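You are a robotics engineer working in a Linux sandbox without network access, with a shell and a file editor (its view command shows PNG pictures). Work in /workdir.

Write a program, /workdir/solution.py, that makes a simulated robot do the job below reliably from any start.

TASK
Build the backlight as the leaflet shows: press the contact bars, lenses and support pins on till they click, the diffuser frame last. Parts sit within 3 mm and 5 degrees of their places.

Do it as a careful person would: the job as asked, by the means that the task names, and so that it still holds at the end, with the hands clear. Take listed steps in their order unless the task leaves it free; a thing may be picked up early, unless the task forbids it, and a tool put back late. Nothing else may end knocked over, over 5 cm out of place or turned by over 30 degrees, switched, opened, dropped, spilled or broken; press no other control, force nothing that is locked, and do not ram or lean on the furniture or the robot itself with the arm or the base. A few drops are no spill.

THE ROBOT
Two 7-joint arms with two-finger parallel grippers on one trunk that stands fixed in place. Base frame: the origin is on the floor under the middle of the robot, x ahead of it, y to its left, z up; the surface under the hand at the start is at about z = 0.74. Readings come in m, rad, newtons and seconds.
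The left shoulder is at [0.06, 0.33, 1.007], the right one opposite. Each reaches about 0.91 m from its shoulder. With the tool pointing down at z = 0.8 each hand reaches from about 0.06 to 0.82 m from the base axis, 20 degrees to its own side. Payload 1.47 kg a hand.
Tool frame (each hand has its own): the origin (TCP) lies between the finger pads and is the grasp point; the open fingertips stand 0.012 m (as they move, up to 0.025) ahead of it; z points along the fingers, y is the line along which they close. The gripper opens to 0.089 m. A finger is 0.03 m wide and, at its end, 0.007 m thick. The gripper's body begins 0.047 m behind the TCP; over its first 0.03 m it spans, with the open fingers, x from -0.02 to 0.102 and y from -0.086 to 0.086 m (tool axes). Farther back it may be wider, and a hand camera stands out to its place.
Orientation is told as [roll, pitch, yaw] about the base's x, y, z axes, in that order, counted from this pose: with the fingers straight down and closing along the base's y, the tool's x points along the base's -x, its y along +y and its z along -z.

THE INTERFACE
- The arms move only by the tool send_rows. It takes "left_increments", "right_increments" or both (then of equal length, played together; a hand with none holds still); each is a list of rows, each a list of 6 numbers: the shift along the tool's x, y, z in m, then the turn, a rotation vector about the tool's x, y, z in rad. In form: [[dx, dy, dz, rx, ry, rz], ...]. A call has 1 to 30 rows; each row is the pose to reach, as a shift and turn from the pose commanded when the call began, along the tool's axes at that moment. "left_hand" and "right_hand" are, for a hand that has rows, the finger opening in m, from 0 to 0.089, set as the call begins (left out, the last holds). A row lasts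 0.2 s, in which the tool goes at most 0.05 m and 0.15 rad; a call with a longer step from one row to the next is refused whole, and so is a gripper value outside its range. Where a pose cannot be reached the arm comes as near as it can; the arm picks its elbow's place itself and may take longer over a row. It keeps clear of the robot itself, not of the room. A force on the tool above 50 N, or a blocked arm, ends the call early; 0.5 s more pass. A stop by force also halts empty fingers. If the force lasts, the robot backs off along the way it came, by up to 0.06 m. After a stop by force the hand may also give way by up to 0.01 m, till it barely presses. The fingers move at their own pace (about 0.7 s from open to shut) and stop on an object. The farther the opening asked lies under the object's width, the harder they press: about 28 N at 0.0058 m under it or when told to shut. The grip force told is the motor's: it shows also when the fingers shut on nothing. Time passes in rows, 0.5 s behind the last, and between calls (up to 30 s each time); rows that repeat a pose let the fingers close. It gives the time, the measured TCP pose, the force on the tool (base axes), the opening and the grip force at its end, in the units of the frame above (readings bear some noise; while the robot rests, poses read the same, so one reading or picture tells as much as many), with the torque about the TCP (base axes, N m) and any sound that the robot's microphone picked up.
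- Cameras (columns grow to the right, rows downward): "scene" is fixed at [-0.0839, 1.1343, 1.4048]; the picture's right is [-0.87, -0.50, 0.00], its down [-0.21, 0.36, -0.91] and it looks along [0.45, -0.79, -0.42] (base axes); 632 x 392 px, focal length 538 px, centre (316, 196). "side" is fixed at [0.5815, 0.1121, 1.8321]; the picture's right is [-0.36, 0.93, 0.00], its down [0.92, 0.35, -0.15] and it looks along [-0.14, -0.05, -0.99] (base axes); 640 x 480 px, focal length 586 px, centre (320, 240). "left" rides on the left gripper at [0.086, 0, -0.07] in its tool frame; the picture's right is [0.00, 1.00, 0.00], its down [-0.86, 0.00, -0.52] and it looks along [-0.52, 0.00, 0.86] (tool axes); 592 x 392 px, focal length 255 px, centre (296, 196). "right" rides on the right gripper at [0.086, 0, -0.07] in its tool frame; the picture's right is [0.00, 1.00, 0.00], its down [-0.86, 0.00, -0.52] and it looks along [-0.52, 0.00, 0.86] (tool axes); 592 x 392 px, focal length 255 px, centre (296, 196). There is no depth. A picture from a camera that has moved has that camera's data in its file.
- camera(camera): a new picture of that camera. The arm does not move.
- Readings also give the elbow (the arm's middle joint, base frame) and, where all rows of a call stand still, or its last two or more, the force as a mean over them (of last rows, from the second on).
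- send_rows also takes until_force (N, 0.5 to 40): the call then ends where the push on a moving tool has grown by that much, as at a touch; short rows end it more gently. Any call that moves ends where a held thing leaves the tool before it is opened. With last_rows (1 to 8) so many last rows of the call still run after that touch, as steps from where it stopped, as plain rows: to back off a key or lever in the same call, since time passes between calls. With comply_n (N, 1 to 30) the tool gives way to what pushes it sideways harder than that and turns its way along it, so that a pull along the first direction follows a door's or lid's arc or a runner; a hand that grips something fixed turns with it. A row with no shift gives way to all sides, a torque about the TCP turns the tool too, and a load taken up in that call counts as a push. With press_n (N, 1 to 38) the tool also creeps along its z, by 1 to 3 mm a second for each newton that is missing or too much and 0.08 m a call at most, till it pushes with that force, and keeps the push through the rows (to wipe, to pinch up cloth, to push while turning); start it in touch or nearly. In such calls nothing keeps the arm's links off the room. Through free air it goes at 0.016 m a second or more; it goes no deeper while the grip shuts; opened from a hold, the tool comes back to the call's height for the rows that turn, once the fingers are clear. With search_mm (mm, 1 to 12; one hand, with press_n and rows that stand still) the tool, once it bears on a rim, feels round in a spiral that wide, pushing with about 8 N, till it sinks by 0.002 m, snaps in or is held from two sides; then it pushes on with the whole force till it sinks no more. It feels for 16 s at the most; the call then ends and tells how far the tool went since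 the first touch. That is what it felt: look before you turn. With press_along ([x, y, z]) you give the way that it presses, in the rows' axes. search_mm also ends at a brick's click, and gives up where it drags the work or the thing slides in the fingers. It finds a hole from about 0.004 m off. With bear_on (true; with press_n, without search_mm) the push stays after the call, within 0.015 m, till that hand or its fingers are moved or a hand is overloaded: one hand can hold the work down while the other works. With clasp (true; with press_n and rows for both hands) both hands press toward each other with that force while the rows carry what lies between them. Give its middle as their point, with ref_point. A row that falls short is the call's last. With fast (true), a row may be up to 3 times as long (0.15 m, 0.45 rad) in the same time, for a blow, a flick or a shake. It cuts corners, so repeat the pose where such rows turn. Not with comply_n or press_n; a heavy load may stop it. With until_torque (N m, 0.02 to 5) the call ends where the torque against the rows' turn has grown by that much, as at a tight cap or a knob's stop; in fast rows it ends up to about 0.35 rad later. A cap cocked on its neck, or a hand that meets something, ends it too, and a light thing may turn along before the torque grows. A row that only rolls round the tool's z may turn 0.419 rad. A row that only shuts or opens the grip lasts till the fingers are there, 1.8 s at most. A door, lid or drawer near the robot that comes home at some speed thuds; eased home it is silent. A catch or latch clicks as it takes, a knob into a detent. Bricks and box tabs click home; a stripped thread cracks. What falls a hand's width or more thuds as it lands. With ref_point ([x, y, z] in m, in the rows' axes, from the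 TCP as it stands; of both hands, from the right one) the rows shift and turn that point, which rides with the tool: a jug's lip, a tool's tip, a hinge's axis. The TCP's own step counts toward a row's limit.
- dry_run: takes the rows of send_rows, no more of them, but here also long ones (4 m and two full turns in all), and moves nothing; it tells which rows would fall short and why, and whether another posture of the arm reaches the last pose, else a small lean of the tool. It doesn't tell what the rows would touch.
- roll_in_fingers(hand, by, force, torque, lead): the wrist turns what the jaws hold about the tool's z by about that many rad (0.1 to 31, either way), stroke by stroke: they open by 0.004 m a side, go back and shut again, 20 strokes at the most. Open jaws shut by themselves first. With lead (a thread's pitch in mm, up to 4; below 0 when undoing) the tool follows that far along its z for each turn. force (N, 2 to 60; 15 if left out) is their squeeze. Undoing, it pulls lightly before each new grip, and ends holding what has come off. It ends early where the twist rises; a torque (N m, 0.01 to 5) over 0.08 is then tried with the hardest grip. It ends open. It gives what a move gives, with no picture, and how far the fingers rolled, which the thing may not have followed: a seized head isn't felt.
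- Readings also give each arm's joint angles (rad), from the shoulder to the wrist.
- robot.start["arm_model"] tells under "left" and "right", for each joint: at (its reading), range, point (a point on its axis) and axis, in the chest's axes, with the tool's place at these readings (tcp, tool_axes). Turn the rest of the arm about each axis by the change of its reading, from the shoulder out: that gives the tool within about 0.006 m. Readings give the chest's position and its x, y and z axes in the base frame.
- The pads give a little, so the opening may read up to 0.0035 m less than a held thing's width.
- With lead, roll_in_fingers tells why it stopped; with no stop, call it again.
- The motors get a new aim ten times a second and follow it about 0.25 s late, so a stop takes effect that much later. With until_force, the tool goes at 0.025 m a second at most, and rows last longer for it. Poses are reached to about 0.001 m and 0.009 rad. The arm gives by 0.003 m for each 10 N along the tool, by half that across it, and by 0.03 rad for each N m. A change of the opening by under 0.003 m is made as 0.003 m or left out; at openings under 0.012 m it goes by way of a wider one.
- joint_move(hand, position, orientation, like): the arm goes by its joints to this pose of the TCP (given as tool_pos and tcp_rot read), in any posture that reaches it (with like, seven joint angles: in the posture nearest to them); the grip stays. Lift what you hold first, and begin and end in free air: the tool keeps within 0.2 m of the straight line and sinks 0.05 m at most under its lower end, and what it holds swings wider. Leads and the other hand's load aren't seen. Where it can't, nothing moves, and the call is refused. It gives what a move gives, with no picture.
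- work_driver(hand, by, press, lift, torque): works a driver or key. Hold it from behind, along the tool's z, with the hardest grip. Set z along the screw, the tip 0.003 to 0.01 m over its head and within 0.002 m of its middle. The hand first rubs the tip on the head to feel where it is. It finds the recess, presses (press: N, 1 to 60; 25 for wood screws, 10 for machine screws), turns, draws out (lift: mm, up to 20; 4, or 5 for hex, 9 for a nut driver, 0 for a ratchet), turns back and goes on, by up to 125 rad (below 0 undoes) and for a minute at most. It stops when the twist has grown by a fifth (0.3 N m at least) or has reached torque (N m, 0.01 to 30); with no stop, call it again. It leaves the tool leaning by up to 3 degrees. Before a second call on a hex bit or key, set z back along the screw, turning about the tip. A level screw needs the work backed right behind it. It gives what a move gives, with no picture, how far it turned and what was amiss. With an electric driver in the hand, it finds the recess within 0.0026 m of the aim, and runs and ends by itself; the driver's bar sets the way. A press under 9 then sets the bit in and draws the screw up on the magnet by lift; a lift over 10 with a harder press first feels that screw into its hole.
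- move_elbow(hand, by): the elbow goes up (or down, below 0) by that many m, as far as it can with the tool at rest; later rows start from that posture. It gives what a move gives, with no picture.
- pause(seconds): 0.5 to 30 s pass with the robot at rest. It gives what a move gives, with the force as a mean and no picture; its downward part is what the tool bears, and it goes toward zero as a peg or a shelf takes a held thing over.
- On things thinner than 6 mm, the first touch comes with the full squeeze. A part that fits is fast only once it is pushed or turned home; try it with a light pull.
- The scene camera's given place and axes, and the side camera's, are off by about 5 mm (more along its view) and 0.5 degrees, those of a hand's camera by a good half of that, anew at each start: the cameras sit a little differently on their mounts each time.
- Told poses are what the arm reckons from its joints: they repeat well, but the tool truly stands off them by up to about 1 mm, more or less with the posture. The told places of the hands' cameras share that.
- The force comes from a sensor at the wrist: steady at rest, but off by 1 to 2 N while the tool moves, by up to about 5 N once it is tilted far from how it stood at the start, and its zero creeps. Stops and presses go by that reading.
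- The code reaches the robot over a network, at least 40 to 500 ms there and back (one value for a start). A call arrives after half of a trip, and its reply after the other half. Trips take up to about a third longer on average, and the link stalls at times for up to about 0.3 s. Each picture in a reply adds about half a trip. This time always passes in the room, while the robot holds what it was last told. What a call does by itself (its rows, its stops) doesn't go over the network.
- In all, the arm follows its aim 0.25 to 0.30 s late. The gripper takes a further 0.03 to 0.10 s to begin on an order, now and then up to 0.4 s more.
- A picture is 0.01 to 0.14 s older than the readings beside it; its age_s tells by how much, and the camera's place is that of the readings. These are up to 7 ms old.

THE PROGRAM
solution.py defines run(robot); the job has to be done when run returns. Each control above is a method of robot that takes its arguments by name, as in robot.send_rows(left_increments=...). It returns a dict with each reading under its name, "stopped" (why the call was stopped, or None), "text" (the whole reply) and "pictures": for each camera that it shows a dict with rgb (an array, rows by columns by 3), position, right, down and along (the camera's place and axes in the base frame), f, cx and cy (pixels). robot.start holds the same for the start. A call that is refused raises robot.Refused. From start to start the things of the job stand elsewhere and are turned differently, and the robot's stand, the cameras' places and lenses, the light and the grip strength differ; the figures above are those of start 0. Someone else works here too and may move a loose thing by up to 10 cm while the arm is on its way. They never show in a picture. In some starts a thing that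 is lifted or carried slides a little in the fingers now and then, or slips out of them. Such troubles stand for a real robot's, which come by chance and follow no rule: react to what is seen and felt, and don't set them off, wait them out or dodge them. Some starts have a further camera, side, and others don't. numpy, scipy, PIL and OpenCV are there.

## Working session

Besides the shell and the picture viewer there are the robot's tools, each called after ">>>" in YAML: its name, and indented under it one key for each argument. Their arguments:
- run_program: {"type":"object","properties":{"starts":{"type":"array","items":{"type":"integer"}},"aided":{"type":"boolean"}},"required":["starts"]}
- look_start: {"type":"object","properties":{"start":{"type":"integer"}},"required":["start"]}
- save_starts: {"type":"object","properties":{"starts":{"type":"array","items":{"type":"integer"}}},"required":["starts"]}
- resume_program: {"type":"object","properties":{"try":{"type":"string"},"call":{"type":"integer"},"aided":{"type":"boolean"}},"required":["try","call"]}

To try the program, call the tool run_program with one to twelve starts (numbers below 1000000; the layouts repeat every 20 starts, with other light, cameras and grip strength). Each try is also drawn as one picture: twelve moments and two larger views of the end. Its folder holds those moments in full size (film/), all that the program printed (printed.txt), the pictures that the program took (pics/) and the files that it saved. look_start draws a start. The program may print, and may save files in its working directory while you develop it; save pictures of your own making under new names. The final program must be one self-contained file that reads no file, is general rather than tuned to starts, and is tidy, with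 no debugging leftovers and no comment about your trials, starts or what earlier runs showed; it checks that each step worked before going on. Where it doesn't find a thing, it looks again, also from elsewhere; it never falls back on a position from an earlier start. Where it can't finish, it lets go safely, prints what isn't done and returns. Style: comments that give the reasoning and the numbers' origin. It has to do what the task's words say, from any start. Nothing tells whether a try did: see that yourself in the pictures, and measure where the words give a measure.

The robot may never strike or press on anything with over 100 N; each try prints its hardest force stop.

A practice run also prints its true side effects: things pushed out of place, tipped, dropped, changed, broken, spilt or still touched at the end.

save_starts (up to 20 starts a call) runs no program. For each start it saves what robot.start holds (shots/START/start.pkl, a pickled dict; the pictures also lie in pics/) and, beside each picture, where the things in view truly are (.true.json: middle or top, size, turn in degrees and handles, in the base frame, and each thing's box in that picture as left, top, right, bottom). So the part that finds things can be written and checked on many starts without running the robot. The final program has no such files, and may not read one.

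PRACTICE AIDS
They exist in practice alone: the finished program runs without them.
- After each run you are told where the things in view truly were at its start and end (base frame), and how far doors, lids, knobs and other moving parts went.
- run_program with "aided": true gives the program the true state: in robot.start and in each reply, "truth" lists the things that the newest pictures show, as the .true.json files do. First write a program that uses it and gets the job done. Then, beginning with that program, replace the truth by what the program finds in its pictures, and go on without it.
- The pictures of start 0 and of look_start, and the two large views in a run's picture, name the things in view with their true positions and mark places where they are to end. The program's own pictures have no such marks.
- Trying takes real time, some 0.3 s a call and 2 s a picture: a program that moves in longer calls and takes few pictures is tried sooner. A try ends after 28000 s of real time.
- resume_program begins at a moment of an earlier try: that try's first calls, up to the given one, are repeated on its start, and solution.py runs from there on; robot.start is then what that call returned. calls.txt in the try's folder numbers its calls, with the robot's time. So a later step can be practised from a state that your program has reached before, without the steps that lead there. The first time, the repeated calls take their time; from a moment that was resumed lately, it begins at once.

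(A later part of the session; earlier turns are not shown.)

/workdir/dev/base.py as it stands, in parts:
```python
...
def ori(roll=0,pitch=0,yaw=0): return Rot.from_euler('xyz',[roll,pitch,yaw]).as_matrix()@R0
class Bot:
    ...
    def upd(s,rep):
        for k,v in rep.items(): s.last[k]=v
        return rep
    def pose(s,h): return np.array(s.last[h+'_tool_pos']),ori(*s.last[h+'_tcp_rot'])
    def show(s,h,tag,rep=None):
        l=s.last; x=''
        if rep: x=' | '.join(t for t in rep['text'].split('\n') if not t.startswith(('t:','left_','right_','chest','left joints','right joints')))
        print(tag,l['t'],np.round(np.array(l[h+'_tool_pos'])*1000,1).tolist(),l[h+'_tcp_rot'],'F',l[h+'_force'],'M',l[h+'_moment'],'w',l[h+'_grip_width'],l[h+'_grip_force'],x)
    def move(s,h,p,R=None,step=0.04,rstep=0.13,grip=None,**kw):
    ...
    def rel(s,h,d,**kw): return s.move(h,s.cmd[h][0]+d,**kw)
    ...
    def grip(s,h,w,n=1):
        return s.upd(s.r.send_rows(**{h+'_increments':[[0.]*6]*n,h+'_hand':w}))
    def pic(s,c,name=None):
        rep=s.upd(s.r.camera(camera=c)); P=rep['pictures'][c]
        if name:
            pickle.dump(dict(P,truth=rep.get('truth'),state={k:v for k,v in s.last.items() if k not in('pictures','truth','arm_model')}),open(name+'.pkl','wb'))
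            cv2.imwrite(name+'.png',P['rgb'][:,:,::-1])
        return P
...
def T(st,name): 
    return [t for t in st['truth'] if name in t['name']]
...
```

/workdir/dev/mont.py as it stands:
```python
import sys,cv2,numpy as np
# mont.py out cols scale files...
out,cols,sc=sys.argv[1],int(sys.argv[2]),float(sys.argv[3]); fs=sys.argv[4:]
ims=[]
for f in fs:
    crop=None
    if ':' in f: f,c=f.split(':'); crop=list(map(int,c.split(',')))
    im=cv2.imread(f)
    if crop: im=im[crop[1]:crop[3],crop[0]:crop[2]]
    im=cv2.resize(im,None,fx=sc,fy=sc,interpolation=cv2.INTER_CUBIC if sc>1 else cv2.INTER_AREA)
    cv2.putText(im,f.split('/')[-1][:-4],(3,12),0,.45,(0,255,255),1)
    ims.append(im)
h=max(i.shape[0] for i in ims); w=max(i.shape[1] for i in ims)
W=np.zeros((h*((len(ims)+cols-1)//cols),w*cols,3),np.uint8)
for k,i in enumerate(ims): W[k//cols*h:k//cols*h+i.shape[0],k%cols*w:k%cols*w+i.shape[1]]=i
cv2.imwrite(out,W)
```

View /workdir/pics/m.png

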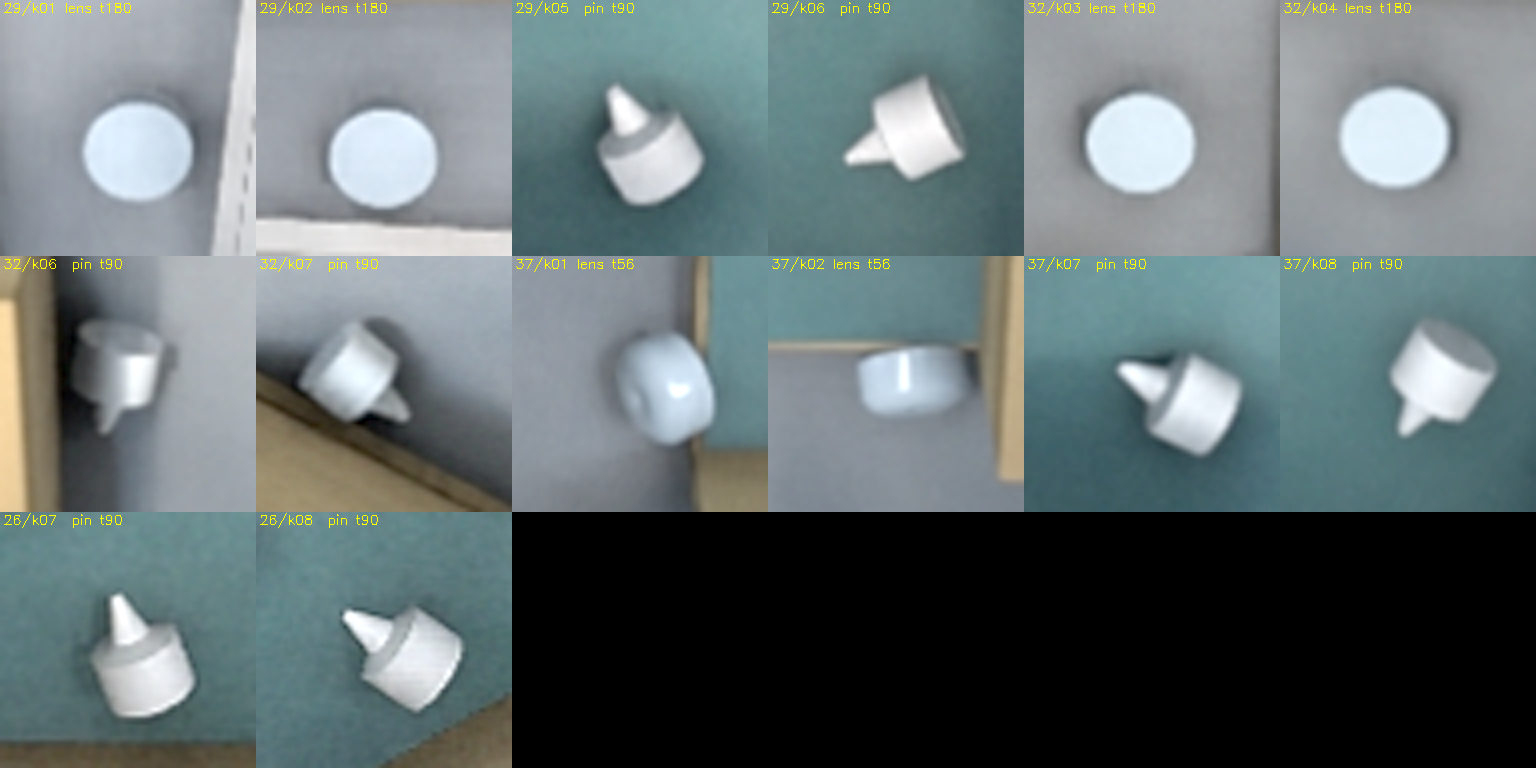

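```bash
cd /workdir; head -18 runs/007_start3/printed.txt | cut -c1-200
cat dev/base.py > solution.py; cat >> solution.py <<'E'
def run(robot):
    b=Bot(robot); st=robot.start; h='right'
    pan=np.array(T(st,'pan')[0]['centre']); 
    b.move('left',[.3,.5,1.0],ori())
    rep=robot.joint_move(hand=h,position=[.40,-.25,1.0],orientation=[0,0,-1.57],like=[.9,-.5,-.7,2.0,-.4,1.5,-1.3]); b.upd(rep); b.cmd[h]=b.pose(h); print(rep['text'])
    for rows in ([[0,0,.1,0,0,0]],[[0,.3,.1,0,0,0],[0,.6,.1,0,0,0]],[[0,0,0,0,0,2.5]],[[0,0,0,0,0,-2.5]],[[0,-.25,.2,0,0,0]],[[0,-.2,.22,0,0,0]]):
        r=robot.dry_run(right_increments=rows); print(rows,{k:v for k,v in r.items() if k!='pictures'})
    def go(p,pitch,yaw,y0=None,**k):
        if y0 is not None: b.move(h,(b.cmd[h][0]+p)/2,ori(0,pitch/2,(yaw+y0)/2))
        return b.move(h,p,ori(0,pitch,yaw),**k)
    def look(name,kind,near):
        b.pic(h,name); ts=[t for t in b.last['truth'] if kind in t['name']]
        t=min(ts,key=lambda t:np.linalg.norm(np.array(t['centre'][:2])-near[:2])); print('  ',name,t); return t
    def pick(c,yaw,x0,zs,op):
        R=ori(0,0,yaw); p=np.array(c)-R@[x0,0,0]
        go(np.r_[p[:2],.85],0,yaw,grip=op); go(np.r_[p[:2],zs+.031],0,yaw)
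        b.show(h,'down',go(np.r_[p[:2],zs+.020],0,yaw,step=.002,until_force=3)); b.cmd[h]=(b.pose(h)[0],b.cmd[h][1])
        b.rel(h,[0,0,.001]); b.show(h,'grip',b.grip(h,0.,3)); b.rel(h,[0,0,.08])
    def tip(spot,yaw,y0,lean,x0,z0,op,tag,kind):
        go(np.r_[spot,.86],0,yaw,y0); R=ori(0,lean,yaw); off=R@[x0,0,z0]
        b.show(h,'lean',b.move(h,np.r_[spot,.80]-off,R)); print(b.last['right_joint angles'],b.last['right_elbow']); look(tag+'a',kind,spot)
        b.move(h,np.r_[spot,.768]-off,R)
        b.show(h,'touch',b.move(h,np.r_[spot,.752]-off,R,step=.002,until_force=2)); b.cmd[h]=(b.pose(h)[0],b.cmd[h][1]); print('   part z',(b.pose(h)[0]+off)[2]); look(tag+'b',kind,spot)
        b.grip(h,op,4); look(tag+'c',kind,spot)
        b.rel(h,R@[0,0,-.03]+[0,0,.012]); b.rel(h,[0,0,.04]); go(np.r_[spot,.86],0,yaw); return look(tag+'d',kind,spot)
    # pin: tip toward the camera
    go(np.array([.40,-.283,.88]),0,-1.57); t=look('p0','pin',np.array([.399,-.283]))
    a=np.radians(t['yaw']); u=np.array([np.cos(a),np.sin(a),0]); c=np.array(t['centre'])-.004*u
    yaw=a+np.pi
    go(np.array([.40,-.283,.88]),0,-3.14); 
    go(np.array([.40,-.283,.88]),0,-1.57); go(np.array([.40,-.283,.88]),0,0.)
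    pick(c,yaw,-.012,.75,.026); look('p1','pin',c)
    spot=np.array([.45,-.25])
    go(np.r_[spot,.86],0,-1.)
    t=tip(spot,-2.9,-1.,1.05,-.012,.019,.024,'p2','pin')
    # lens
    go(np.array([.60,-.15,.9]),0,-1.5); go(np.array([.70,-.103,.86]),0,0.); t=look('l0','lens',np.array([.715,-.103]))
    pick(t['centre'],0.,-.009,.74,.028); look('l1','lens',np.array([.715,-.103]))
    spot=np.array([.45,-.15]); go(np.r_[.6,-.15,.87],0,-1.)
    t=tip(spot,-2.7,-1.,1.2,-.009,.0205,.022,'l2','lens')
    go(np.array([.4,-.35,.95]),0,-1.5)
E
```

```text
0.6489667049613183
l0 down 135.9 [474.0, -295.0, 776.5] [-0.002, 0.005, -1.569] F [-0.3, 0.5, 0.4] M [-0.08, -0.04, 0.0] w 0.0299 0.1 
l0 grip 137.5 [473.9, -295.2, 776.9] [0.002, 0.0, -1.569] F [0.7, 0.4, 2.8] M [-0.04, -0.11, 0.0] w 0.018 27.6 
(-3, 0) [-2.4  0.1 13.9] [-0.6, 0.2, 0.7] [-0.01, -0.07, 0.0]
(-2, 0) [-1.8  0.4 13.8] [-0.3, -0.1, 0.3] [0.01, -0.05, 0.0]
(-1, 0) [-0.5  0.2 12.9] [-0.4, -0.1, 0.4] [0.0, -0.06, -0.01]
(0, 0) [ 0.8  0.4 12.8] [-0.2, -0.1, 0.6] [0.02, -0.04, -0.01]
(1, 0) [ 1.   0.6 12.8] [-0.9, -0.1, 1.5] [0.01, -0.08, 0.0]
(2, 0) [ 2.7  0.4 14. ] [-0.4, -0.1, 0.5] [0.0, -0.06, 0.0]
(3, 0) [ 3.3  0.  13.8] [-0.6, 0.0, 0.7] [-0.02, -0.05, 0.0]
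(0, -3) [ 0.4 -2.6 14. ] [-0.6, 0.0, 0.4] [0.0, -0.07, 0.0]
(0, -2) [ 0.2 -1.3 12.8] [-0.6, 0.7, 0.8] [0.04, -0.08, 0.0]
(0, -1) [ 0.2 -0.7 12.9] [-0.4, -0.1, 0.7] [0.02, -0.08, -0.01]
(0, 1) [ 0.2  0.9 12.9] [-0.6, -0.3, 0.4] [0.02, -0.1, 0.0]
(0, 2) [ 0.   1.5 12.8] [-0.5, -0.5, 0.3] [-0.01, -0.07, -0.01]
(0, 3) [ 0.6  2.2 13. ] [-0.5, -1.0, 0.2] [0.01, -0.08, -0.01]
touch 202.9 [509.0, -44.4, 790.9] [0.0, 0.0, -1.569] F [-0.4, 0.1, 0.5] M [-0.01, -0.07, 0.0] w 0.018 27.8 
search 207.6 [506.6, -45.2, 788.8] [0.0, 0.0, -1.573] F [0.1, -0.3, 0.9] M [0.01, -0.1, -0.02] w 0.018 28.0 the right tool went since the first touch: [-0.0034, -0.0012, -0.0022] | heard: snap | stopp
```

>>> run_program:
  starts: [29]
  aided: true

```text
start 29: the program ran to its end; ended at 75 s after 59 calls; force stops 0; side effects: none; picture: runs/008_start29/film.png
truly, at the start (base frame, m): led strip middle [0.406, 0.005, 0.761], turned -90.0 degrees; led strip middle [0.454, 0.005, 0.761], turned -90.0 degrees; led lens middle [0.573, -0.195, 0.754], turned -90.0 degrees; led lens middle [0.573, -0.25, 0.754], turned -90.0 degrees; led lens middle [0.573, -0.305, 0.754], turned -90.0 degrees; led lens middle [0.715, -0.103, 0.744], turned 176.0 degrees; led lens middle [0.66, -0.253, 0.754], turned -11.0 degrees; led lens middle [0.628, -0.305, 0.754], turned -90.0 degrees; support pin middle [0.503, -0.21, 0.759], turned -90.0 degrees; contact bar middle [0.424, 0.399, 0.755], turned -100.0 degrees; support pin middle [0.399, -0.283, 0.757], turned -152.0 degrees; contact bar middle [0.43, 0.255, 0.755], turned -90.0 degrees; diffuser frame middle [0.583, 0.293, 0.761], turned -90.0 degrees; backlight pan middle [0.573, 0.005, 0.764], turned -90.0 degrees;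 backlight work board middle [0.528, 0.025, 0.766], turned -90.0 degrees
truly, at the end (base frame, m): led strip middle [0.406, 0.005, 0.761], turned -90.0 degrees; led strip middle [0.454, 0.005, 0.761], turned -90.0 degrees; led lens middle [0.573, -0.195, 0.754], turned -90.0 degrees; led lens middle [0.573, -0.25, 0.754], turned -90.0 degrees; led lens middle [0.573, -0.305, 0.754], turned -90.0 degrees; led lens middle [0.459, -0.145, 0.754], turned 12.0 degrees; led lens middle [0.66, -0.253, 0.754], turned -11.0 degrees; led lens middle [0.628, -0.305, 0.754], turned -90.0 degrees; support pin middle [0.503, -0.21, 0.759], turned -90.0 degrees; contact bar middle [0.424, 0.399, 0.755], turned -100.0 degrees; support pin middle [0.445, -0.252, 0.759], turned -174.0 degrees; contact bar middle [0.43, 0.255, 0.755], turned -90.0 degrees; diffuser frame middle [0.583, 0.293, 0.761], turned -90.0 degrees; backlight work board middle [0.528, 0.025, 0.766], turned -90.0 degrees; backlight pan middle [0.573, 0.005, 0.764], turned -90.0 degrees
': [0.014, 0.014, 0.018], 'yaw': -174.0, 'tilt': 0, 'foot_top_z': [0.75, 0.767]}
   p2d {'name': 'support pin', 'centre': [0.445, -0.252, 0.759], 'size': [0.014, 0.014, 0.018], 'yaw': -174.0, 'tilt': 0, 'foot_top_z': [0.75, 0.767]}
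   l0 {'name': 'led lens', 'centre': [0.715, -0.103, 0.744], 'size': [0.018, 0.018, 0.009], 'yaw': 176.0, 'tilt': 180, 'foot_top_z': [0.74, 0.749]}
down 54.0 [706.4, -103.5, 767.9] [0.001, -0.002, 0.0] F [0.2, 0.0, 0.6] M [0.01, -0.01, 0.01] w 0.0275 0.1 stopped in row 4 (right hand): the force on the tool changed by as much as was asked; the commanded pose now lies on the row's line, as far along as the tool got
grip 56.3 [706.5, -103.6, 769.0] [0.001, -0.002, 0.0] F [0.0, -0.1, 0.0] M [0.02, 0.0, 0.0] w 0.0179 28.0 
   l1 {'name': 'led lens', 'centre': [0.715, -0.103, 0.824], 'size': [0.018, 0.018, 0.009], 'yaw': 176.0, 'tilt': 180, 'foot_top_z': [0.82, 0.829]}
lean 67.0 [435.8, -156.5, 816.5] [0.004, 1.203, -2.697] F [-0.3, -0.1, 0.0] M [0.01, -0.03, -0.01] w 0.0179 27.9 
[-0.314, 1.004, 0.663, 2.834, -0.093, -1.655, -0.646] [0.3261, -0.382, 1.1299]
   l2a {'name': 'led lens', 'centre': [0.451, -0.149, 0.796], 'size': [0.018, 0.018, 0.009], 'yaw': 14.0, 'tilt': 112, 'foot_top_z': [0.785, 0.806]}
touch 69.5 [435.6, -156.0, 780.4] [0.007, 1.201, -2.693] F [0.1, -0.3, 0.7] M [0.02, -0.01, 0.01] w 0.0179 28.5 stopped in row 4 (right hand): the force on the tool changed by as much as was asked; the commanded pose now lies on the row's line, as far along as the tool got
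   part z 0.7645833142595231
   l2b {'name': 'led lens', 'centre': [0.45, -0.148, 0.759], 'size': [0.018, 0.018, 0.009], 'yaw': 14.0, 'tilt': 112, 'foot_top_z': [0.749, 0.77]}
   l2c {'name': 'led lens', 'centre': [0.459, -0.145, 0.754], 'size': [0.018, 0.018, 0.009], 'yaw': 12.0, 'tilt': 180, 'foot_top_z': [0.75, 0.759]}
SHORT 74.3 [410.0, -168.5, 840.8] [0.014, 1.201, -2.688] F [0.0, -0.1, -0.2] M [0.02, -0.03, -0.01] w 0.0221 0.0 right hand out of reach, approached as far as the arm can: row 1 (row 1: the arm would meet the robot's body; short by 0.005 m and 0.122 rad)
   l2d {'name': 'led lens', 'centre': [0.459, -0.145, 0.754], 'size': [0.018, 0.018, 0.009], 'yaw': 12.0, 'tilt': 180, 'foot_top_z': [0.75, 0.759]}
SHORT 75.3 [410.0, -168.5, 840.8] [0.014, 1.201, -2.688] F [0.0, -0.2, -0.1] M [0.02, -0.02, 0.0] w 0.0221 0.1 right hand out of reach, approached as far as the arm can: row 1 (row 1: the arm would meet the robot's body; short by 0.016 m and 0.122 rad)
```

```bash
cd /workdir; head -42 runs/008_start29/printed.txt | cut -c1-700 | grep -v -E "^(left_|chest)"; python3 dev/mont.py pics/m.png 4 0.6 runs/008_start29/{p2a,p2b,p2c,p2d,l2a,l2b,l2c,l2d}.png
```

```text
t: 4.6
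right_tool_pos: [0.4003, -0.2501, 0.9995]
right_tcp_rot: [0.0, 0.0, -1.569]
right_force: [0.2, 0.0, 0.2]
right_moment: [0.01, 0.05, -0.01]
right_grip_width: 0.0888
right_grip_force: 0.1
right_joint angles: [0.918, -0.525, -0.576, 2.353, -0.291, 1.253, -1.075]
right_elbow: [0.0168, -0.4341, 1.2832]
[[0, 0, 0.1, 0, 0, 0]] {'stopped': None, 'text': 'every row is in reach', 'every row is in reach': '', 'truth': [{'name': 'led strip', 'centre': [0.406, 0.005, 0.761], 'size': [0.19, 0.018, 0.004], 'yaw': -90.0, 'tilt': 0, 'foot_top_z': [0.759, 0.763]}, {'name': 'led strip', 'centre': [0.454, 0.005, 0.761], 'size': [0.19, 0.018, 0.004], 'yaw': -90.0, 'tilt': 0, 'foot_top_z': [0.759, 0.763]}, {'name': 'led lens', 'centre': [0.573, -0.195, 0.754], 'size': [0.018, 0.018, 0.009], 'yaw': -90.0, 'tilt': 0, 'foot_top_z': [0.75, 0.759]}, {'name': 'led lens', 'centre': [0.573, -0.25, 0.754], 'size': [0.018, 0.018, 0.009], 'yaw': -90.0, 'tilt': 0, 'foot_top_z': [0.75, 0.759]}, {'name': 'led lens', 'ce
[[0, 0.3, 0.1, 0, 0, 0], [0, 0.6, 0.1, 0, 0, 0]] {'stopped': None, 'text': 'right hand would fall short: row 2 (row 2: the arm is stretched; short by 0.235 m and 0.0 rad; no clear posture reaches the last pose from here)', 'right hand would fall short': 'row 2 (row 2: the arm is stretched; short by 0.235 m and 0.0 rad; no clear posture reaches the last pose from here)', 'truth': [{'name': 'led strip', 'centre': [0.406, 0.005, 0.761], 'size': [0.19, 0.018, 0.004], 'yaw': -90.0, 'tilt': 0, 'foot_top_z': [0.759, 0.763]}, {'name': 'led strip', 'centre': [0.454, 0.005, 0.761], 'size': [0.19, 0.018, 0.004], 'yaw': -90.0, 'tilt': 0, 'foot_top_z': [0.759, 0.763]}, {'name': 'led lens', 'centre': [0.5
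[[0, 0, 0, 0, 0, 2.5]] {'stopped': None, 'text': 'every row is in reach', 'every row is in reach': '', 'truth': [{'name': 'led strip', 'centre': [0.406, 0.005, 0.761], 'size': [0.19, 0.018, 0.004], 'yaw': -90.0, 'tilt': 0, 'foot_top_z': [0.759, 0.763]}, {'name': 'led strip', 'centre': [0.454, 0.005, 0.761], 'size': [0.19, 0.018, 0.004], 'yaw': -90.0, 'tilt': 0, 'foot_top_z': [0.759, 0.763]}, {'name': 'led lens', 'centre': [0.573, -0.195, 0.754], 'size': [0.018, 0.018, 0.009], 'yaw': -90.0, 'tilt': 0, 'foot_top_z': [0.75, 0.759]}, {'name': 'led lens', 'centre': [0.573, -0.25, 0.754], 'size': [0.018, 0.018, 0.009], 'yaw': -90.0, 'tilt': 0, 'foot_top_z': [0.75, 0.759]}, {'name': 'led lens', 'ce
[[0, 0, 0, 0, 0, -2.5]] {'stopped': None, 'text': 'every row is in reach', 'every row is in reach': '', 'truth': [{'name': 'led strip', 'centre': [0.406, 0.005, 0.761], 'size': [0.19, 0.018, 0.004], 'yaw': -90.0, 'tilt': 0, 'foot_top_z': [0.759, 0.763]}, {'name': 'led strip', 'centre': [0.454, 0.005, 0.761], 'size': [0.19, 0.018, 0.004], 'yaw': -90.0, 'tilt': 0, 'foot_top_z': [0.759, 0.763]}, {'name': 'led lens', 'centre': [0.573, -0.195, 0.754], 'size': [0.018, 0.018, 0.009], 'yaw': -90.0, 'tilt': 0, 'foot_top_z': [0.75, 0.759]}, {'name': 'led lens', 'centre': [0.573, -0.25, 0.754], 'size': [0.018, 0.018, 0.009], 'yaw': -90.0, 'tilt': 0, 'foot_top_z': [0.75, 0.759]}, {'name': 'led lens', 'c
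[[0, -0.25, 0.2, 0, 0, 0]] {'stopped': None, 'text': 'right hand would fall short: row 1 (row 1: joint 2, 4 at its end (1 is at the shoulder); short by 0.045 m and 0.0 rad; another posture of the arm reaches the last pose)', 'right hand would fall short': 'row 1 (row 1: joint 2, 4 at its end (1 is at the shoulder); short by 0.045 m and 0.0 rad; another posture of the arm reaches the last pose)', 'truth': [{'name': 'led strip', 'centre': [0.406, 0.005, 0.761], 'size': [0.19, 0.018, 0.004], 'yaw': -90.0, 'tilt': 0, 'foot_top_z': [0.759, 0.763]}, {'name': 'led strip', 'centre': [0.454, 0.005, 0.761], 'size': [0.19, 0.018, 0.004], 'yaw': -90.0, 'tilt': 0, 'foot_top_z': [0.759, 0.763]}, {'name': 
[[0, -0.2, 0.22, 0, 0, 0]] {'stopped': None, 'text': 'right hand would fall short: row 1 (row 1: joint 4 at its end (1 is at the shoulder); short by 0.019 m and 0.0 rad; another posture of the arm reaches the last pose)', 'right hand would fall short': 'row 1 (row 1: joint 4 at its end (1 is at the shoulder); short by 0.019 m and 0.0 rad; another posture of the arm reaches the last pose)', 'truth': [{'name': 'led strip', 'centre': [0.406, 0.005, 0.761], 'size': [0.19, 0.018, 0.004], 'yaw': -90.0, 'tilt': 0, 'foot_top_z': [0.759, 0.763]}, {'name': 'led strip', 'centre': [0.454, 0.005, 0.761], 'size': [0.19, 0.018, 0.004], 'yaw': -90.0, 'tilt': 0, 'foot_top_z': [0.759, 0.763]}, {'name': 'led l
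   p0 {'name': 'support pin', 'centre': [0.399, -0.283, 0.757], 'size': [0.014, 0.014, 0.018], 'yaw': -152.0, 'tilt': 90, 'foot_top_z': [0.75, 0.764]}
down 20.9 [391.3, -286.7, 775.1] [0.005, 0.003, 0.489] F [-0.3, -0.5, 1.1] M [0.04, 0.03, 0.02] w 0.0256 0.2 stopped in row 6 (right hand): the force on the tool changed by as much as was asked; the commanded pose now lies on the row's line, as far along as the tool got
grip 23.4 [391.2, -286.5, 776.0] [0.003, 0.004, 0.49] F [0.2, 0.0, 0.2] M [0.0, 0.03, 0.0] w 0.0136 28.3 
   p1 {'name': 'support pin', 'centre': [0.399, -0.284, 0.838], 'size': [0.014, 0.014, 0.018], 'yaw': -63.0, 'tilt': 90, 'foot_top_z': [0.831, 0.846]}
lean 35.2 [439.4, -252.2, 819.8] [-0.002, 1.047, -2.899] F [-0.1, 0.0, 0.2] M [0.0, 0.02, -0.01] w 0.0136 27.8 
[-0.01, 0.595, 0.152, 2.979, -0.068, -1.464, -0.129] [0.267, -0.324, 1.2212]
   p2a {'name': 'support pin', 'centre': [0.451, -0.25, 0.8], 'size': [0.014, 0.014, 0.018], 'yaw': -175.0, 'tilt': 31, 'foot_top_z': [0.789, 0.812]}
touch 38.0 [439.9, -252.3, 781.0] [0.002, 1.047, -2.897] F [0.1, -0.1, 0.7] M [0.0, 0.03, 0.0] w 0.0136 27.6 stopped in row 6 (right hand): the force on the tool changed by as much as was asked; the commanded pose now lies on the row's line, as far along as the tool got
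   part z 0.761137071382929
   p2b {'name': 'support pin', 'centre': [0.451, -0.25, 0.761], 'size': [0.014, 0.014, 0.018], 'yaw': -175.0, 'tilt': 31, 'foot_top_z': [0.75, 0.773]}
   p2c {'name': 'support pin', 'centre': [0.445, -0.252, 0.759], 'size': [0.014, 0.014, 0.018], 'yaw': -174.0, 'tilt': 0, 'foot_top_z': [0.75, 0.767]}
   p2d {'name': 'support pin', 'centre': [0.445, -0.252, 0.759], 'size': [0.014, 0.014, 0.018], 'yaw': -174.0, 'tilt': 0, 'foot_top_z': [0.75, 0.767]}
   l0 {'name': 'led lens', 'centre': [0.715, -0.103, 0.744], 'size': [0.018, 0.018, 0.009], 'yaw': 176.0, 'tilt': 180, 'foot_top_z': [0.74, 0.749]}
down 54.0 [706.4, -103.5, 767.9] [0.001, -0.002, 0.0] F [0.2, 0.0, 0.6] M [0.01, -0.01, 0.01] w 0.0275 0.1 stopped in row 4 (right hand): the force on the tool changed by as much as was asked; the commanded pose now lies on the row's line, as far along as the tool got
grip 56.3 [706.5, -103.6, 769.0] [0.001, -0.002, 0.0] F [0.0, -0.1, 0.0] M [0.02, 0.0, 0.0] w 0.0179 28.0 
   l1 {'name': 'led lens', 'centre': [0.715, -0.103, 0.824], 'size': [0.018, 0.018, 0.009], 'yaw': 176.0, 'tilt': 180, 'foot_top_z': [0.82, 0.829]}
lean 67.0 [435.8, -156.5, 816.5] [0.004, 1.203, -2.697] F [-0.3, -0.1, 0.0] M [0.01, -0.03, -0.01] w 0.0179 27.9 
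```

View /workdir/runs/008_start29/film.png

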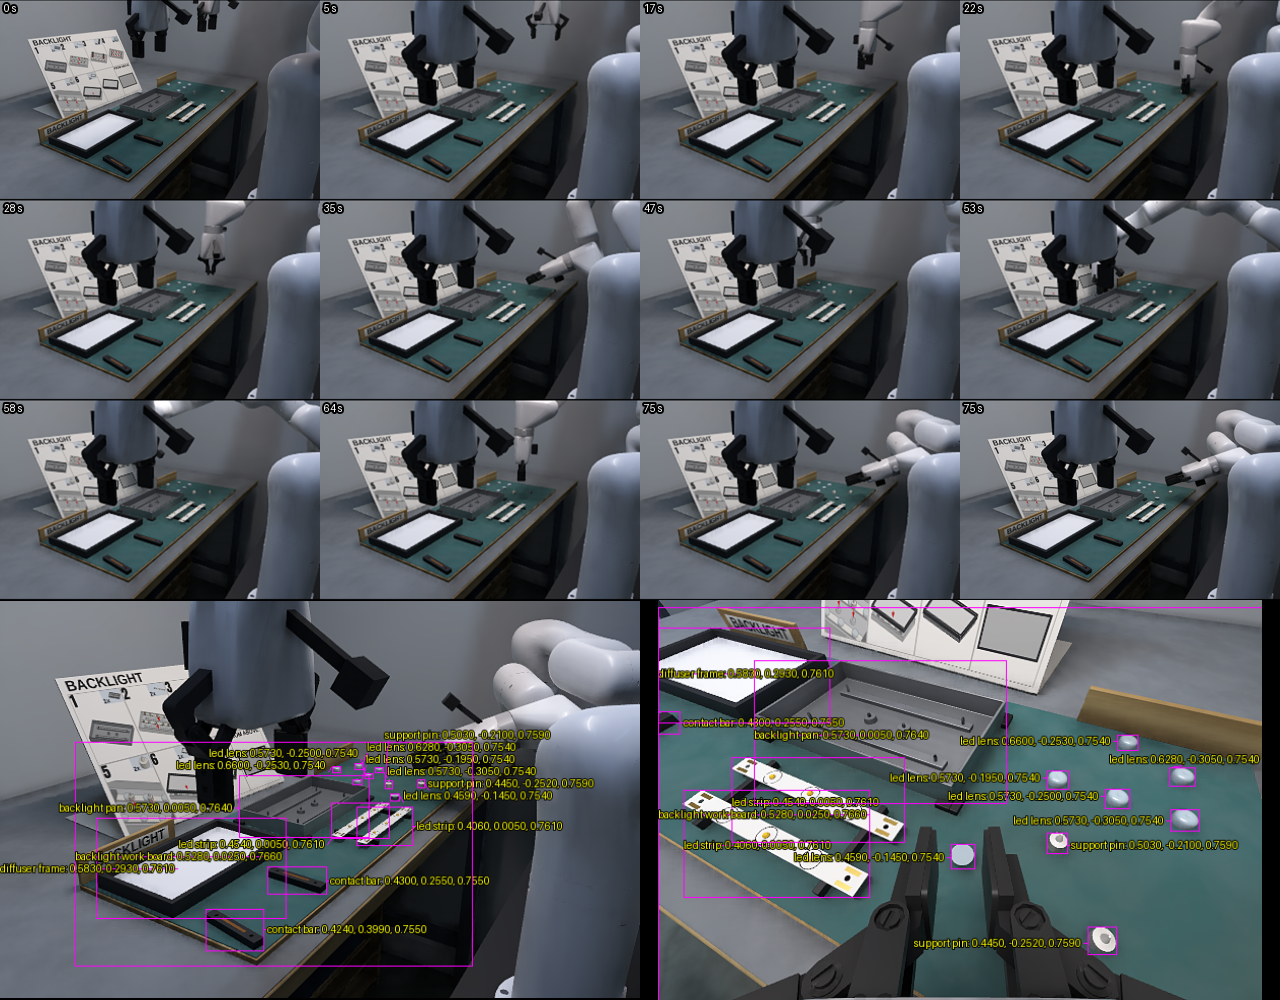

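```bash
cd /workdir
sed -n 40,52p runs/008_start29/calls.txt | cut -c1-150
```

```text
40 54.0 s send_rows
41 54.9 s send_rows
42 56.3 s send_rows
43 57.5 s send_rows
44 57.6 s camera
45 59.9 s send_rows
46 62.0 s send_rows
47 64.0 s send_rows
48 67.0 s send_rows
49 67.1 s camera
50 68.0 s send_rows
51 69.5 s send_rows
52 69.6 s camera
```

```bash
cd /workdir; cat dev/base.py > solution.py; cat >> solution.py <<'E'
def run(robot):
    b=Bot(robot); st=robot.start; h='right'
    def go(p,pitch,yaw,**k): return b.move(h,p,ori(0,pitch,yaw),**k)
    def look(name,kind,near):
        b.pic(h,name); ts=[t for t in b.last['truth'] if kind in t['name']]
        t=min(ts,key=lambda t:np.linalg.norm(np.array(t['centre'][:2])-near[:2])); print('  ',name,t['centre'],t['tilt'],t['yaw'],t['foot_top_z'],'rel',np.round(b.pose(h)[1].T@(t['centre']-b.pose(h)[0])*1000,1)); return t
    def pick(c,yaw,x0,zs,op,w):
        R=ori(0,0,yaw); p=np.array(c)-R@[x0,0,0]
        go(np.r_[p[:2],.85],0,yaw,grip=op); go(np.r_[p[:2],zs+.031],0,yaw)
        b.show(h,'down',go(np.r_[p[:2],zs+.020],0,yaw,step=.002,until_force=3))
        b.rel(h,[0,0,.001]); b.show(h,'grip',b.grip(h,w,3)); b.rel(h,[0,0,.08])
    spot=np.array([.48,-.27]); yaw=-1.57
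    go(np.r_[spot,.86],0,yaw); go(np.r_[spot,.86]-[0,0,0],0,yaw)
    # put down flat
    spot=np.array([.49,-.29])
    go(np.r_[spot,.785],0,yaw); go(np.r_[spot,.77],0,yaw,step=.002,until_force=2); b.grip(h,.028,3); b.rel(h,[0,0,.06]); t=look('a','lens',spot)
    for k,(w,F,x0) in enumerate([(0.,8,-.012),(0.0175,5,-.012),(0.0175,3,-.011)]):
        pick(t['centre'],yaw,x0,.75,.028,w); look(f'{k}b','lens',spot)
        R=ori(0,1.13,yaw); off=R@[x0,0,.021]
        b.show(h,'lean',b.move(h,np.r_[spot,.80]-off,R)); print(b.last['right_joint angles'],b.last['right_elbow'])
        b.move(h,np.r_[spot,.768]-off,R)
        b.show(h,'touch',b.move(h,np.r_[spot,.752]-off,R,step=.002,until_force=2)); look(f'{k}c','lens',spot)
        for j in range(4):
            d=R.T@[0,-.004,0]
            rows=[[0.]*6]*(4 if j==0 else 1)+[list(d*(i+1)/4)+[0,0,0] for i in range(4)]
            b.show(h,'drag',b.upd(robot.send_rows(right_increments=rows,press_n=F,press_along=list(R.T@[0,0,-1.])))); t=look(f'{k}d{j}','lens',spot)
        b.cmd[h]=(b.pose(h)[0],R); b.rel(h,[0,0,.002]); b.show(h,'open',b.grip(h,.024,4)); look(f'{k}e','lens',spot)
        b.rel(h,R@[0,0,-.03]+[0,0,.015]); b.rel(h,[0,0,.04]); go(np.r_[spot,.86],0,yaw); t=look(f'{k}f','lens',spot)
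        if t['tilt']!=180: break
E
```

```text
(no output)
```

>>> resume_program:
  try: "runs/008_start29"
  call: 45
  aided: true

```text
start 29: the program ran to its end; ended at 154 s after 85 calls; force stops 0; side effects: none; picture: runs/009_start29/film.png
truly, at the start (base frame, m): led strip middle [0.406, 0.005, 0.761], turned -90.0 degrees; led strip middle [0.454, 0.005, 0.761], turned -90.0 degrees; led lens middle [0.573, -0.195, 0.754], turned -90.0 degrees; led lens middle [0.573, -0.25, 0.754], turned -90.0 degrees; led lens middle [0.573, -0.305, 0.754], turned -90.0 degrees; led lens middle [0.715, -0.103, 0.744], turned 176.0 degrees; led lens middle [0.66, -0.253, 0.754], turned -11.0 degrees; led lens middle [0.628, -0.305, 0.754], turned -90.0 degrees; support pin middle [0.503, -0.21, 0.759], turned -90.0 degrees; contact bar middle [0.424, 0.399, 0.755], turned -100.0 degrees; support pin middle [0.399, -0.283, 0.757], turned -152.0 degrees; contact bar middle [0.43, 0.255, 0.755], turned -90.0 degrees; diffuser frame middle [0.583, 0.293, 0.761], turned -90.0 degrees; backlight pan middle [0.573, 0.005, 0.764], turned -90.0 degrees; backlight work board middle [0.528, 0.025, 0.766], turned -90.0 degrees
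truly, at the end (base frame, m): led strip middle [0.406, 0.005, 0.761], turned -90.0 degrees; led strip middle [0.454, 0.005, 0.761], turned -90.0 degrees; led lens middle [0.573, -0.195, 0.754], turned -90.0 degrees; led lens middle [0.573, -0.25, 0.754], turned -90.0 degrees; led lens middle [0.573, -0.305, 0.754], turned -90.0 degrees; led lens middle [0.49, -0.305, 0.754], turned 87.0 degrees; led lens middle [0.66, -0.253, 0.754], turned -11.0 degrees; led lens middle [0.628, -0.305, 0.754], turned -90.0 degrees; support pin middle [0.503, -0.21, 0.759], turned -90.0 degrees; contact bar middle [0.424, 0.399, 0.755], turned -100.0 degrees; support pin middle [0.445, -0.252, 0.759], turned -174.0 degrees; contact bar middle [0.43, 0.255, 0.755], turned -90.0 degrees; diffuser frame middle [0.583, 0.293, 0.761], turned -90.0 degrees; backlight pan middle [0.573, 0.005, 0.764], turned -90.0 degrees; backlight work board middle [0.528, 0.025, 0.766], turned -90.0 degrees
-1.557] F [0.0, 3.4, 5.5] M [0.16, -0.02, 0.03] w 0.0179 0.0 
   1d3 [0.49, -0.294, 0.754] 180 77.0 [0.75, 0.759] rel [-9.7  0.  29.6]
SHORT 118.2 [490.0, -320.8, 775.4] [0.007, 1.131, -1.565] F [0.1, 0.1, 1.1] M [-0.01, -0.01, 0.0] w 0.0179 0.0 
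open 119.7 [490.0, -320.8, 775.4] [0.007, 1.129, -1.565] F [0.1, -0.1, 0.2] M [-0.03, 0.01, 0.0] w 0.024 0.1 
   1e [0.49, -0.294, 0.754] 180 77.0 [0.75, 0.759] rel [-7.9 -0.1 33.4]
   1f [0.49, -0.294, 0.754] 180 77.0 [0.75, 0.759] rel [ -4.4  -0.8 106.4]
down 129.6 [489.8, -282.8, 776.5] [0.002, 0.0, -1.571] F [-0.3, -0.3, 0.8] M [0.03, 0.01, 0.0] w 0.028 0.0 stopped in row 5 (right hand): the force on the tool changed by as much as was asked; the commanded pose now lies on the row's line, as far along as the tool got
grip 132.3 [489.6, -283.0, 777.4] [0.002, 0.0, -1.571] F [0.0, -0.3, 0.1] M [0.05, 0.02, 0.01] w 0.0179 0.1 
   2b [0.489, -0.294, 0.754] 180 78.0 [0.75, 0.759] rel [-11.2  -1.1 103.3]
lean 136.2 [489.9, -304.2, 819.0] [0.002, 1.131, -1.569] F [0.1, -0.3, -0.2] M [0.01, 0.0, 0.01] w 0.0179 0.1 
[0.003, 0.552, -0.452, 2.087, 1.15, 1.56, -2.721] [0.254, -0.3518, 1.2319]
touch 138.6 [489.4, -303.7, 781.4] [-0.003, 1.131, -1.573] F [-0.2, -0.5, 1.0] M [0.0, 0.03, 0.04] w 0.0179 0.0 stopped in row 5 (right hand): the force on the tool changed by as much as was asked; the commanded pose now lies on the row's line, as far along as the tool got
   2c [0.489, -0.294, 0.755] 173 78.0 [0.749, 0.761] rel [-19.8  -0.4  20. ]
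drag 141.0 [489.3, -307.5, 780.7] [-0.003, 1.133, -1.573] F [-0.5, 0.9, 2.2] M [0.04, 0.04, 0.03] w 0.0184 1.0 
   2d0 [0.49, -0.295, 0.756] 160 92.0 [0.748, 0.764] rel [-17.1   0.7  21.8]
drag 143.4 [489.6, -312.0, 780.4] [0.002, 1.131, -1.571] F [0.3, -0.4, 0.0] M [0.03, 0.02, 0.03] w 0.0179 1.2 
   2d1 [0.49, -0.298, 0.755] 180 88.0 [0.751, 0.76] rel [-17.    0.4  23.5]
drag 145.2 [489.8, -316.5, 777.5] [0.002, 1.131, -1.571] F [0.1, -0.2, 1.0] M [0.03, 0.02, 0.04] w 0.0179 1.5 
   2d2 [0.49, -0.302, 0.754] 180 88.0 [0.75, 0.759] rel [-15.1   0.2  23.1]
drag 147.0 [489.7, -319.6, 775.4] [0.004, 1.133, -1.567] F [0.8, 1.0, 2.5] M [0.05, 0.0, 0.03] w 0.0179 1.5 
   2d3 [0.49, -0.304, 0.754] 180 87.0 [0.75, 0.759] rel [-12.8   0.3  23.2]
open 149.5 [489.6, -319.6, 776.0] [0.0, 1.131, -1.572] F [0.2, -0.2, 0.1] M [0.0, 0.02, 0.04] w 0.024 0.0 
   2e [0.49, -0.305, 0.754] 180 87.0 [0.75, 0.759] rel [-13.7   0.4  22.6]
   2f [0.49, -0.305, 0.754] 180 87.0 [0.75, 0.759] rel [-14.6  -0.4 105.6]
```

```bash
cd /workdir; cut -c1-170 runs/009*/printed.txt
```

```text
   a [0.49, -0.301, 0.754] 180 86.0 [0.75, 0.759] rel [-10.6  -0.1  83.4]
down 71.5 [490.2, -289.6, 776.6] [0.0, 0.0, -1.57] F [-0.3, -0.3, 0.6] M [0.03, 0.0, 0.0] w 0.028 0.0 stopped in row 5 (right hand): the force on the tool changed by as m
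grip 73.8 [490.2, -289.4, 777.3] [0.0, 0.0, -1.57] F [0.0, -0.1, -0.1] M [0.01, -0.01, 0.0] w 0.0179 28.5 
   0b [0.49, -0.3, 0.836] 180 85.0 [0.831, 0.84] rel [-10.6  -0.4  22.3]
lean 77.7 [490.0, -304.9, 819.8] [0.007, 1.133, -1.562] F [-0.2, -0.1, -0.1] M [0.02, -0.01, -0.03] w 0.0179 28.0 
[0.021, 0.557, -0.473, 2.086, 1.157, 1.573, -2.726] [0.2551, -0.35, 1.2308]
touch 80.5 [491.0, -304.3, 779.3] [0.006, 1.133, -1.564] F [0.2, -0.3, 0.7] M [0.0, 0.0, 0.0] w 0.0179 28.0 stopped in row 7 (right hand): the force on the tool changed b
   0c [0.491, -0.289, 0.759] 115 79.0 [0.749, 0.77] rel [-11.9  -0.   22.5]
drag 82.9 [491.0, -305.2, 779.1] [0.012, 1.142, -1.555] F [0.0, 2.7, 7.4] M [0.2, 0.0, 0.01] w 0.0179 28.0 
   0d0 [0.492, -0.29, 0.759] 114 80.0 [0.749, 0.77] rel [-12.    1.   22.2]
drag 84.7 [490.9, -307.6, 778.9] [0.013, 1.145, -1.553] F [-0.4, 4.5, 10.2] M [0.29, 0.03, 0.03] w 0.0179 28.0 
   0d1 [0.492, -0.292, 0.759] 114 80.0 [0.748, 0.77] rel [-11.7   1.1  22.4]
drag 86.5 [491.0, -311.1, 778.9] [0.014, 1.146, -1.55] F [0.1, 5.5, 9.8] M [0.29, 0.01, 0.02] w 0.0179 27.5 
   0d2 [0.491, -0.296, 0.759] 114 80.0 [0.748, 0.77] rel [-11.9   0.   22. ]
drag 88.3 [491.0, -314.8, 779.0] [0.014, 1.147, -1.552] F [-0.2, 5.3, 9.5] M [0.29, 0.02, -0.01] w 0.0179 28.0 
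   0d3 [0.491, -0.3, 0.759] 114 79.0 [0.748, 0.77] rel [-12.1  -0.   21.7]
open 91.0 [490.4, -320.1, 778.1] [-0.007, 1.131, -1.576] F [0.0, -0.3, 0.0] M [0.02, -0.01, 0.0] w 0.024 0.2 
   0e [0.492, -0.294, 0.754] 180 77.0 [0.75, 0.759] rel [-10.7   1.7  33.9]
SHORT 92.0 [490.7, -346.6, 805.5] [-0.005, 1.131, -1.574] F [-0.3, -0.1, -0.1] M [0.02, -0.02, -0.06] w 0.024 0.1 
   0f [0.492, -0.294, 0.754] 180 77.0 [0.75, 0.759] rel [ -3.2   3.2 106.2]
down 100.0 [491.1, -282.6, 776.5] [0.0, 0.002, -1.571] F [-0.1, 0.2, 0.4] M [0.03, -0.01, 0.0] w 0.028 0.1 stopped in row 5 (right hand): the force on the tool changed by
grip 102.3 [491.2, -282.6, 777.4] [0.0, 0.002, -1.571] F [0.0, -0.2, 0.0] M [0.03, 0.01, 0.0] w 0.0179 0.0 
   1b [0.49, -0.294, 0.754] 180 78.0 [0.75, 0.759] rel [-11.6  -1.5 103.9]
lean 106.1 [489.2, -304.9, 819.7] [0.018, 1.127, -1.552] F [0.0, -0.3, 0.0] M [0.0, 0.0, -0.02] w 0.0179 0.0 
[0.014, 0.55, -0.464, 2.089, 1.15, 1.562, -2.728] [0.253, -0.3509, 1.2319]
touch 109.4 [489.9, -304.8, 775.3] [0.007, 1.129, -1.566] F [-0.1, -0.1, 0.8] M [-0.02, -0.01, -0.01] w 0.0179 0.0 stopped in row 9 (right hand): the force on the tool ch
   1c [0.49, -0.294, 0.754] 180 77.0 [0.75, 0.759] rel [-14.6   0.   18.9]
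drag 111.8 [490.1, -305.3, 775.2] [0.012, 1.138, -1.557] F [-0.3, 2.7, 5.3] M [0.15, -0.05, 0.02] w 0.0179 0.0 
   1d0 [0.49, -0.294, 0.754] 180 77.0 [0.75, 0.759] rel [-14.5  -0.2  19.1]
drag 113.6 [489.6, -308.8, 775.2] [0.012, 1.138, -1.557] F [0.3, 3.3, 4.4] M [0.12, -0.02, 0.01] w 0.0179 0.7 
   1d1 [0.49, -0.294, 0.754] 180 77.0 [0.75, 0.759] rel [-13.    0.3  22.3]
drag 115.4 [490.0, -313.0, 775.2] [0.012, 1.14, -1.557] F [-0.3, 3.6, 4.9] M [0.15, 0.0, 0.01] w 0.0179 0.0 
   1d2 [0.49, -0.294, 0.754] 180 77.0 [0.75, 0.759] rel [-11.3  -0.1  26.1]
drag 117.2 [489.9, -316.8, 775.2] [0.014, 1.138, -1.557] F [0.0, 3.4, 5.5] M [0.16, -0.02, 0.03] w 0.0179 0.0 
   1d3 [0.49, -0.294, 0.754] 180 77.0 [0.75, 0.759] rel [-9.7  0.  29.6]
SHORT 118.2 [490.0, -320.8, 775.4] [0.007, 1.131, -1.565] F [0.1, 0.1, 1.1] M [-0.01, -0.01, 0.0] w 0.0179 0.0 
open 119.7 [490.0, -320.8, 775.4] [0.007, 1.129, -1.565] F [0.1, -0.1, 0.2] M [-0.03, 0.01, 0.0] w 0.024 0.1 
   1e [0.49, -0.294, 0.754] 180 77.0 [0.75, 0.759] rel [-7.9 -0.1 33.4]
   1f [0.49, -0.294, 0.754] 180 77.0 [0.75, 0.759] rel [ -4.4  -0.8 106.4]
down 129.6 [489.8, -282.8, 776.5] [0.002, 0.0, -1.571] F [-0.3, -0.3, 0.8] M [0.03, 0.01, 0.0] w 0.028 0.0 stopped in row 5 (right hand): the force on the tool changed by
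grip 132.3 [489.6, -283.0, 777.4] [0.002, 0.0, -1.571] F [0.0, -0.3, 0.1] M [0.05, 0.02, 0.01] w 0.0179 0.1 
   2b [0.489, -0.294, 0.754] 180 78.0 [0.75, 0.759] rel [-11.2  -1.1 103.3]
lean 136.2 [489.9, -304.2, 819.0] [0.002, 1.131, -1.569] F [0.1, -0.3, -0.2] M [0.01, 0.0, 0.01] w 0.0179 0.1 
[0.003, 0.552, -0.452, 2.087, 1.15, 1.56, -2.721] [0.254, -0.3518, 1.2319]
touch 138.6 [489.4, -303.7, 781.4] [-0.003, 1.131, -1.573] F [-0.2, -0.5, 1.0] M [0.0, 0.03, 0.04] w 0.0179 0.0 stopped in row 5 (right hand): the force on the tool chang
   2c [0.489, -0.294, 0.755] 173 78.0 [0.749, 0.761] rel [-19.8  -0.4  20. ]
drag 141.0 [489.3, -307.5, 780.7] [-0.003, 1.133, -1.573] F [-0.5, 0.9, 2.2] M [0.04, 0.04, 0.03] w 0.0184 1.0 
   2d0 [0.49, -0.295, 0.756] 160 92.0 [0.748, 0.764] rel [-17.1   0.7  21.8]
drag 143.4 [489.6, -312.0, 780.4] [0.002, 1.131, -1.571] F [0.3, -0.4, 0.0] M [0.03, 0.02, 0.03] w 0.0179 1.2 
   2d1 [0.49, -0.298, 0.755] 180 88.0 [0.751, 0.76] rel [-17.    0.4  23.5]
drag 145.2 [489.8, -316.5, 777.5] [0.002, 1.131, -1.571] F [0.1, -0.2, 1.0] M [0.03, 0.02, 0.04] w 0.0179 1.5 
   2d2 [0.49, -0.302, 0.754] 180 88.0 [0.75, 0.759] rel [-15.1   0.2  23.1]
drag 147.0 [489.7, -319.6, 775.4] [0.004, 1.133, -1.567] F [0.8, 1.0, 2.5] M [0.05, 0.0, 0.03] w 0.0179 1.5 
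   2d3 [0.49, -0.304, 0.754] 180 87.0 [0.75, 0.759] rel [-12.8   0.3  23.2]
open 149.5 [489.6, -319.6, 776.0] [0.0, 1.131, -1.572] F [0.2, -0.2, 0.1] M [0.0, 0.02, 0.04] w 0.024 0.0 
   2e [0.49, -0.305, 0.754] 180 87.0 [0.75, 0.759] rel [-13.7   0.4  22.6]
   2f [0.49, -0.305, 0.754] 180 87.0 [0.75, 0.759] rel [-14.6  -0.4 105.6]
```

```bash
cd /workdir; cat dev/base.py > solution.py; cat >> solution.py <<'E'
def run(robot):
    b=Bot(robot); st=robot.start; h='right'
    def go(p,pitch,yaw,**k): return b.move(h,p,ori(0,pitch,yaw),**k)
    def look(name,kind,near):
        b.pic(h,name); ts=[t for t in b.last['truth'] if kind in t['name']]
        t=min(ts,key=lambda t:np.linalg.norm(np.array(t['centre'][:2])-near[:2])); print('  ',name,t['centre'],t['tilt'],t['yaw'],t['foot_top_z'],'rel',np.round(b.pose(h)[1].T@(t['centre']-b.pose(h)[0])*1000,1).tolist(),b.last[h+'_tool_pos']); return t
    def pick(c,yaw,x0,zs,op):
        R=ori(0,0,yaw); p=np.array(c)-R@[x0,0,0]
        go(np.r_[p[:2],.83],0,yaw,grip=op); go(np.r_[p[:2],zs+.031],0,yaw)
        go(np.r_[p[:2],zs+.020],0,yaw,step=.002,until_force=3)
        b.grip(h,0.,3); b.rel(h,[0,0,.06])
    spot=np.array([.49,-.29]); yaw=-1.57; edge=-.375
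    go(np.r_[spot,.86],0,yaw)
    go(np.r_[spot,.785],0,yaw); go(np.r_[spot,.77],0,yaw,step=.002,until_force=2); b.grip(h,.028,3); b.rel(h,[0,0,.06]); t=look('a','lens',spot)
    def push(t,k,hz):
        c=np.array(t['centre']); go([c[0],c[1]+.032,.83],0,yaw,grip=0.); go([c[0],c[1]+.032,.74+.025+hz],0,yaw)
        go([c[0],c[1]+.003,.74+.025+hz+.002],0,yaw,step=.015); b.rel(h,[0,0,.05]); return look(f'{k}push','lens',c)
    for k,(mode,d) in enumerate([('tip',.003),('lean',.006),('tip',.005),('lean',.007),('tip',.002),('lean',.005)]):
        print(mode,d)
        zs=.74 if t['centre'][2]<.749 else .75
        if t['tilt'] not in(0,180): break
        if mode=='tip':
            pick(t['centre'],yaw,0,zs,.028); go([.47,edge-d,.83],0,yaw); go([.47,edge-d,.782],0,yaw); go([.47,edge-d,.77],0,yaw,step=.002,until_force=2)
            b.grip(h,.024,3); b.rel(h,[0,0,.05]); t=look(f'{k}rel','lens',np.array([.47,edge]))
        else:
            x0=-.011; pick(t['centre'],yaw,x0,zs,.028); R=ori(0,1.13,yaw); off=R@[x0,0,.0215]; spot=np.array([.47,edge-d])
            b.move(h,np.r_[spot,.80]-off,R); b.move(h,np.r_[spot,.758]-off,R); b.move(h,np.r_[spot,.742]-off,R,step=.002,until_force=2); look(f'{k}touch','lens',spot)
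            b.grip(h,.024,3); b.rel(h,R@[0,0,-.03]+[0,0,.015]); b.rel(h,[0,0,.03]); go(np.r_[spot,.84],0,yaw); t=look(f'{k}rel','lens',spot)
        if t['tilt'] not in(0,180): t=push(t,k,.0135)
        if abs(t['centre'][1]-edge)<.027 and t['tilt'] in(0,180):
            pick(t['centre'],0.,0,.74 if t['centre'][2]<.749 else .75,.024) if abs(t['centre'][1]-edge)>.021 else pick(t['centre'],yaw,min(.012,.017-abs(t['centre'][1]-edge)),.74,.026)
            spot=np.array([.49,-.32]); go(np.r_[spot,.83],0,yaw); go(np.r_[spot,.785],0,yaw); go(np.r_[spot,.77],0,yaw,step=.002,until_force=2); b.grip(h,.028,3); b.rel(h,[0,0,.06]); t=look(f'{k}back','lens',spot)
E
```

```text
(no output)
```

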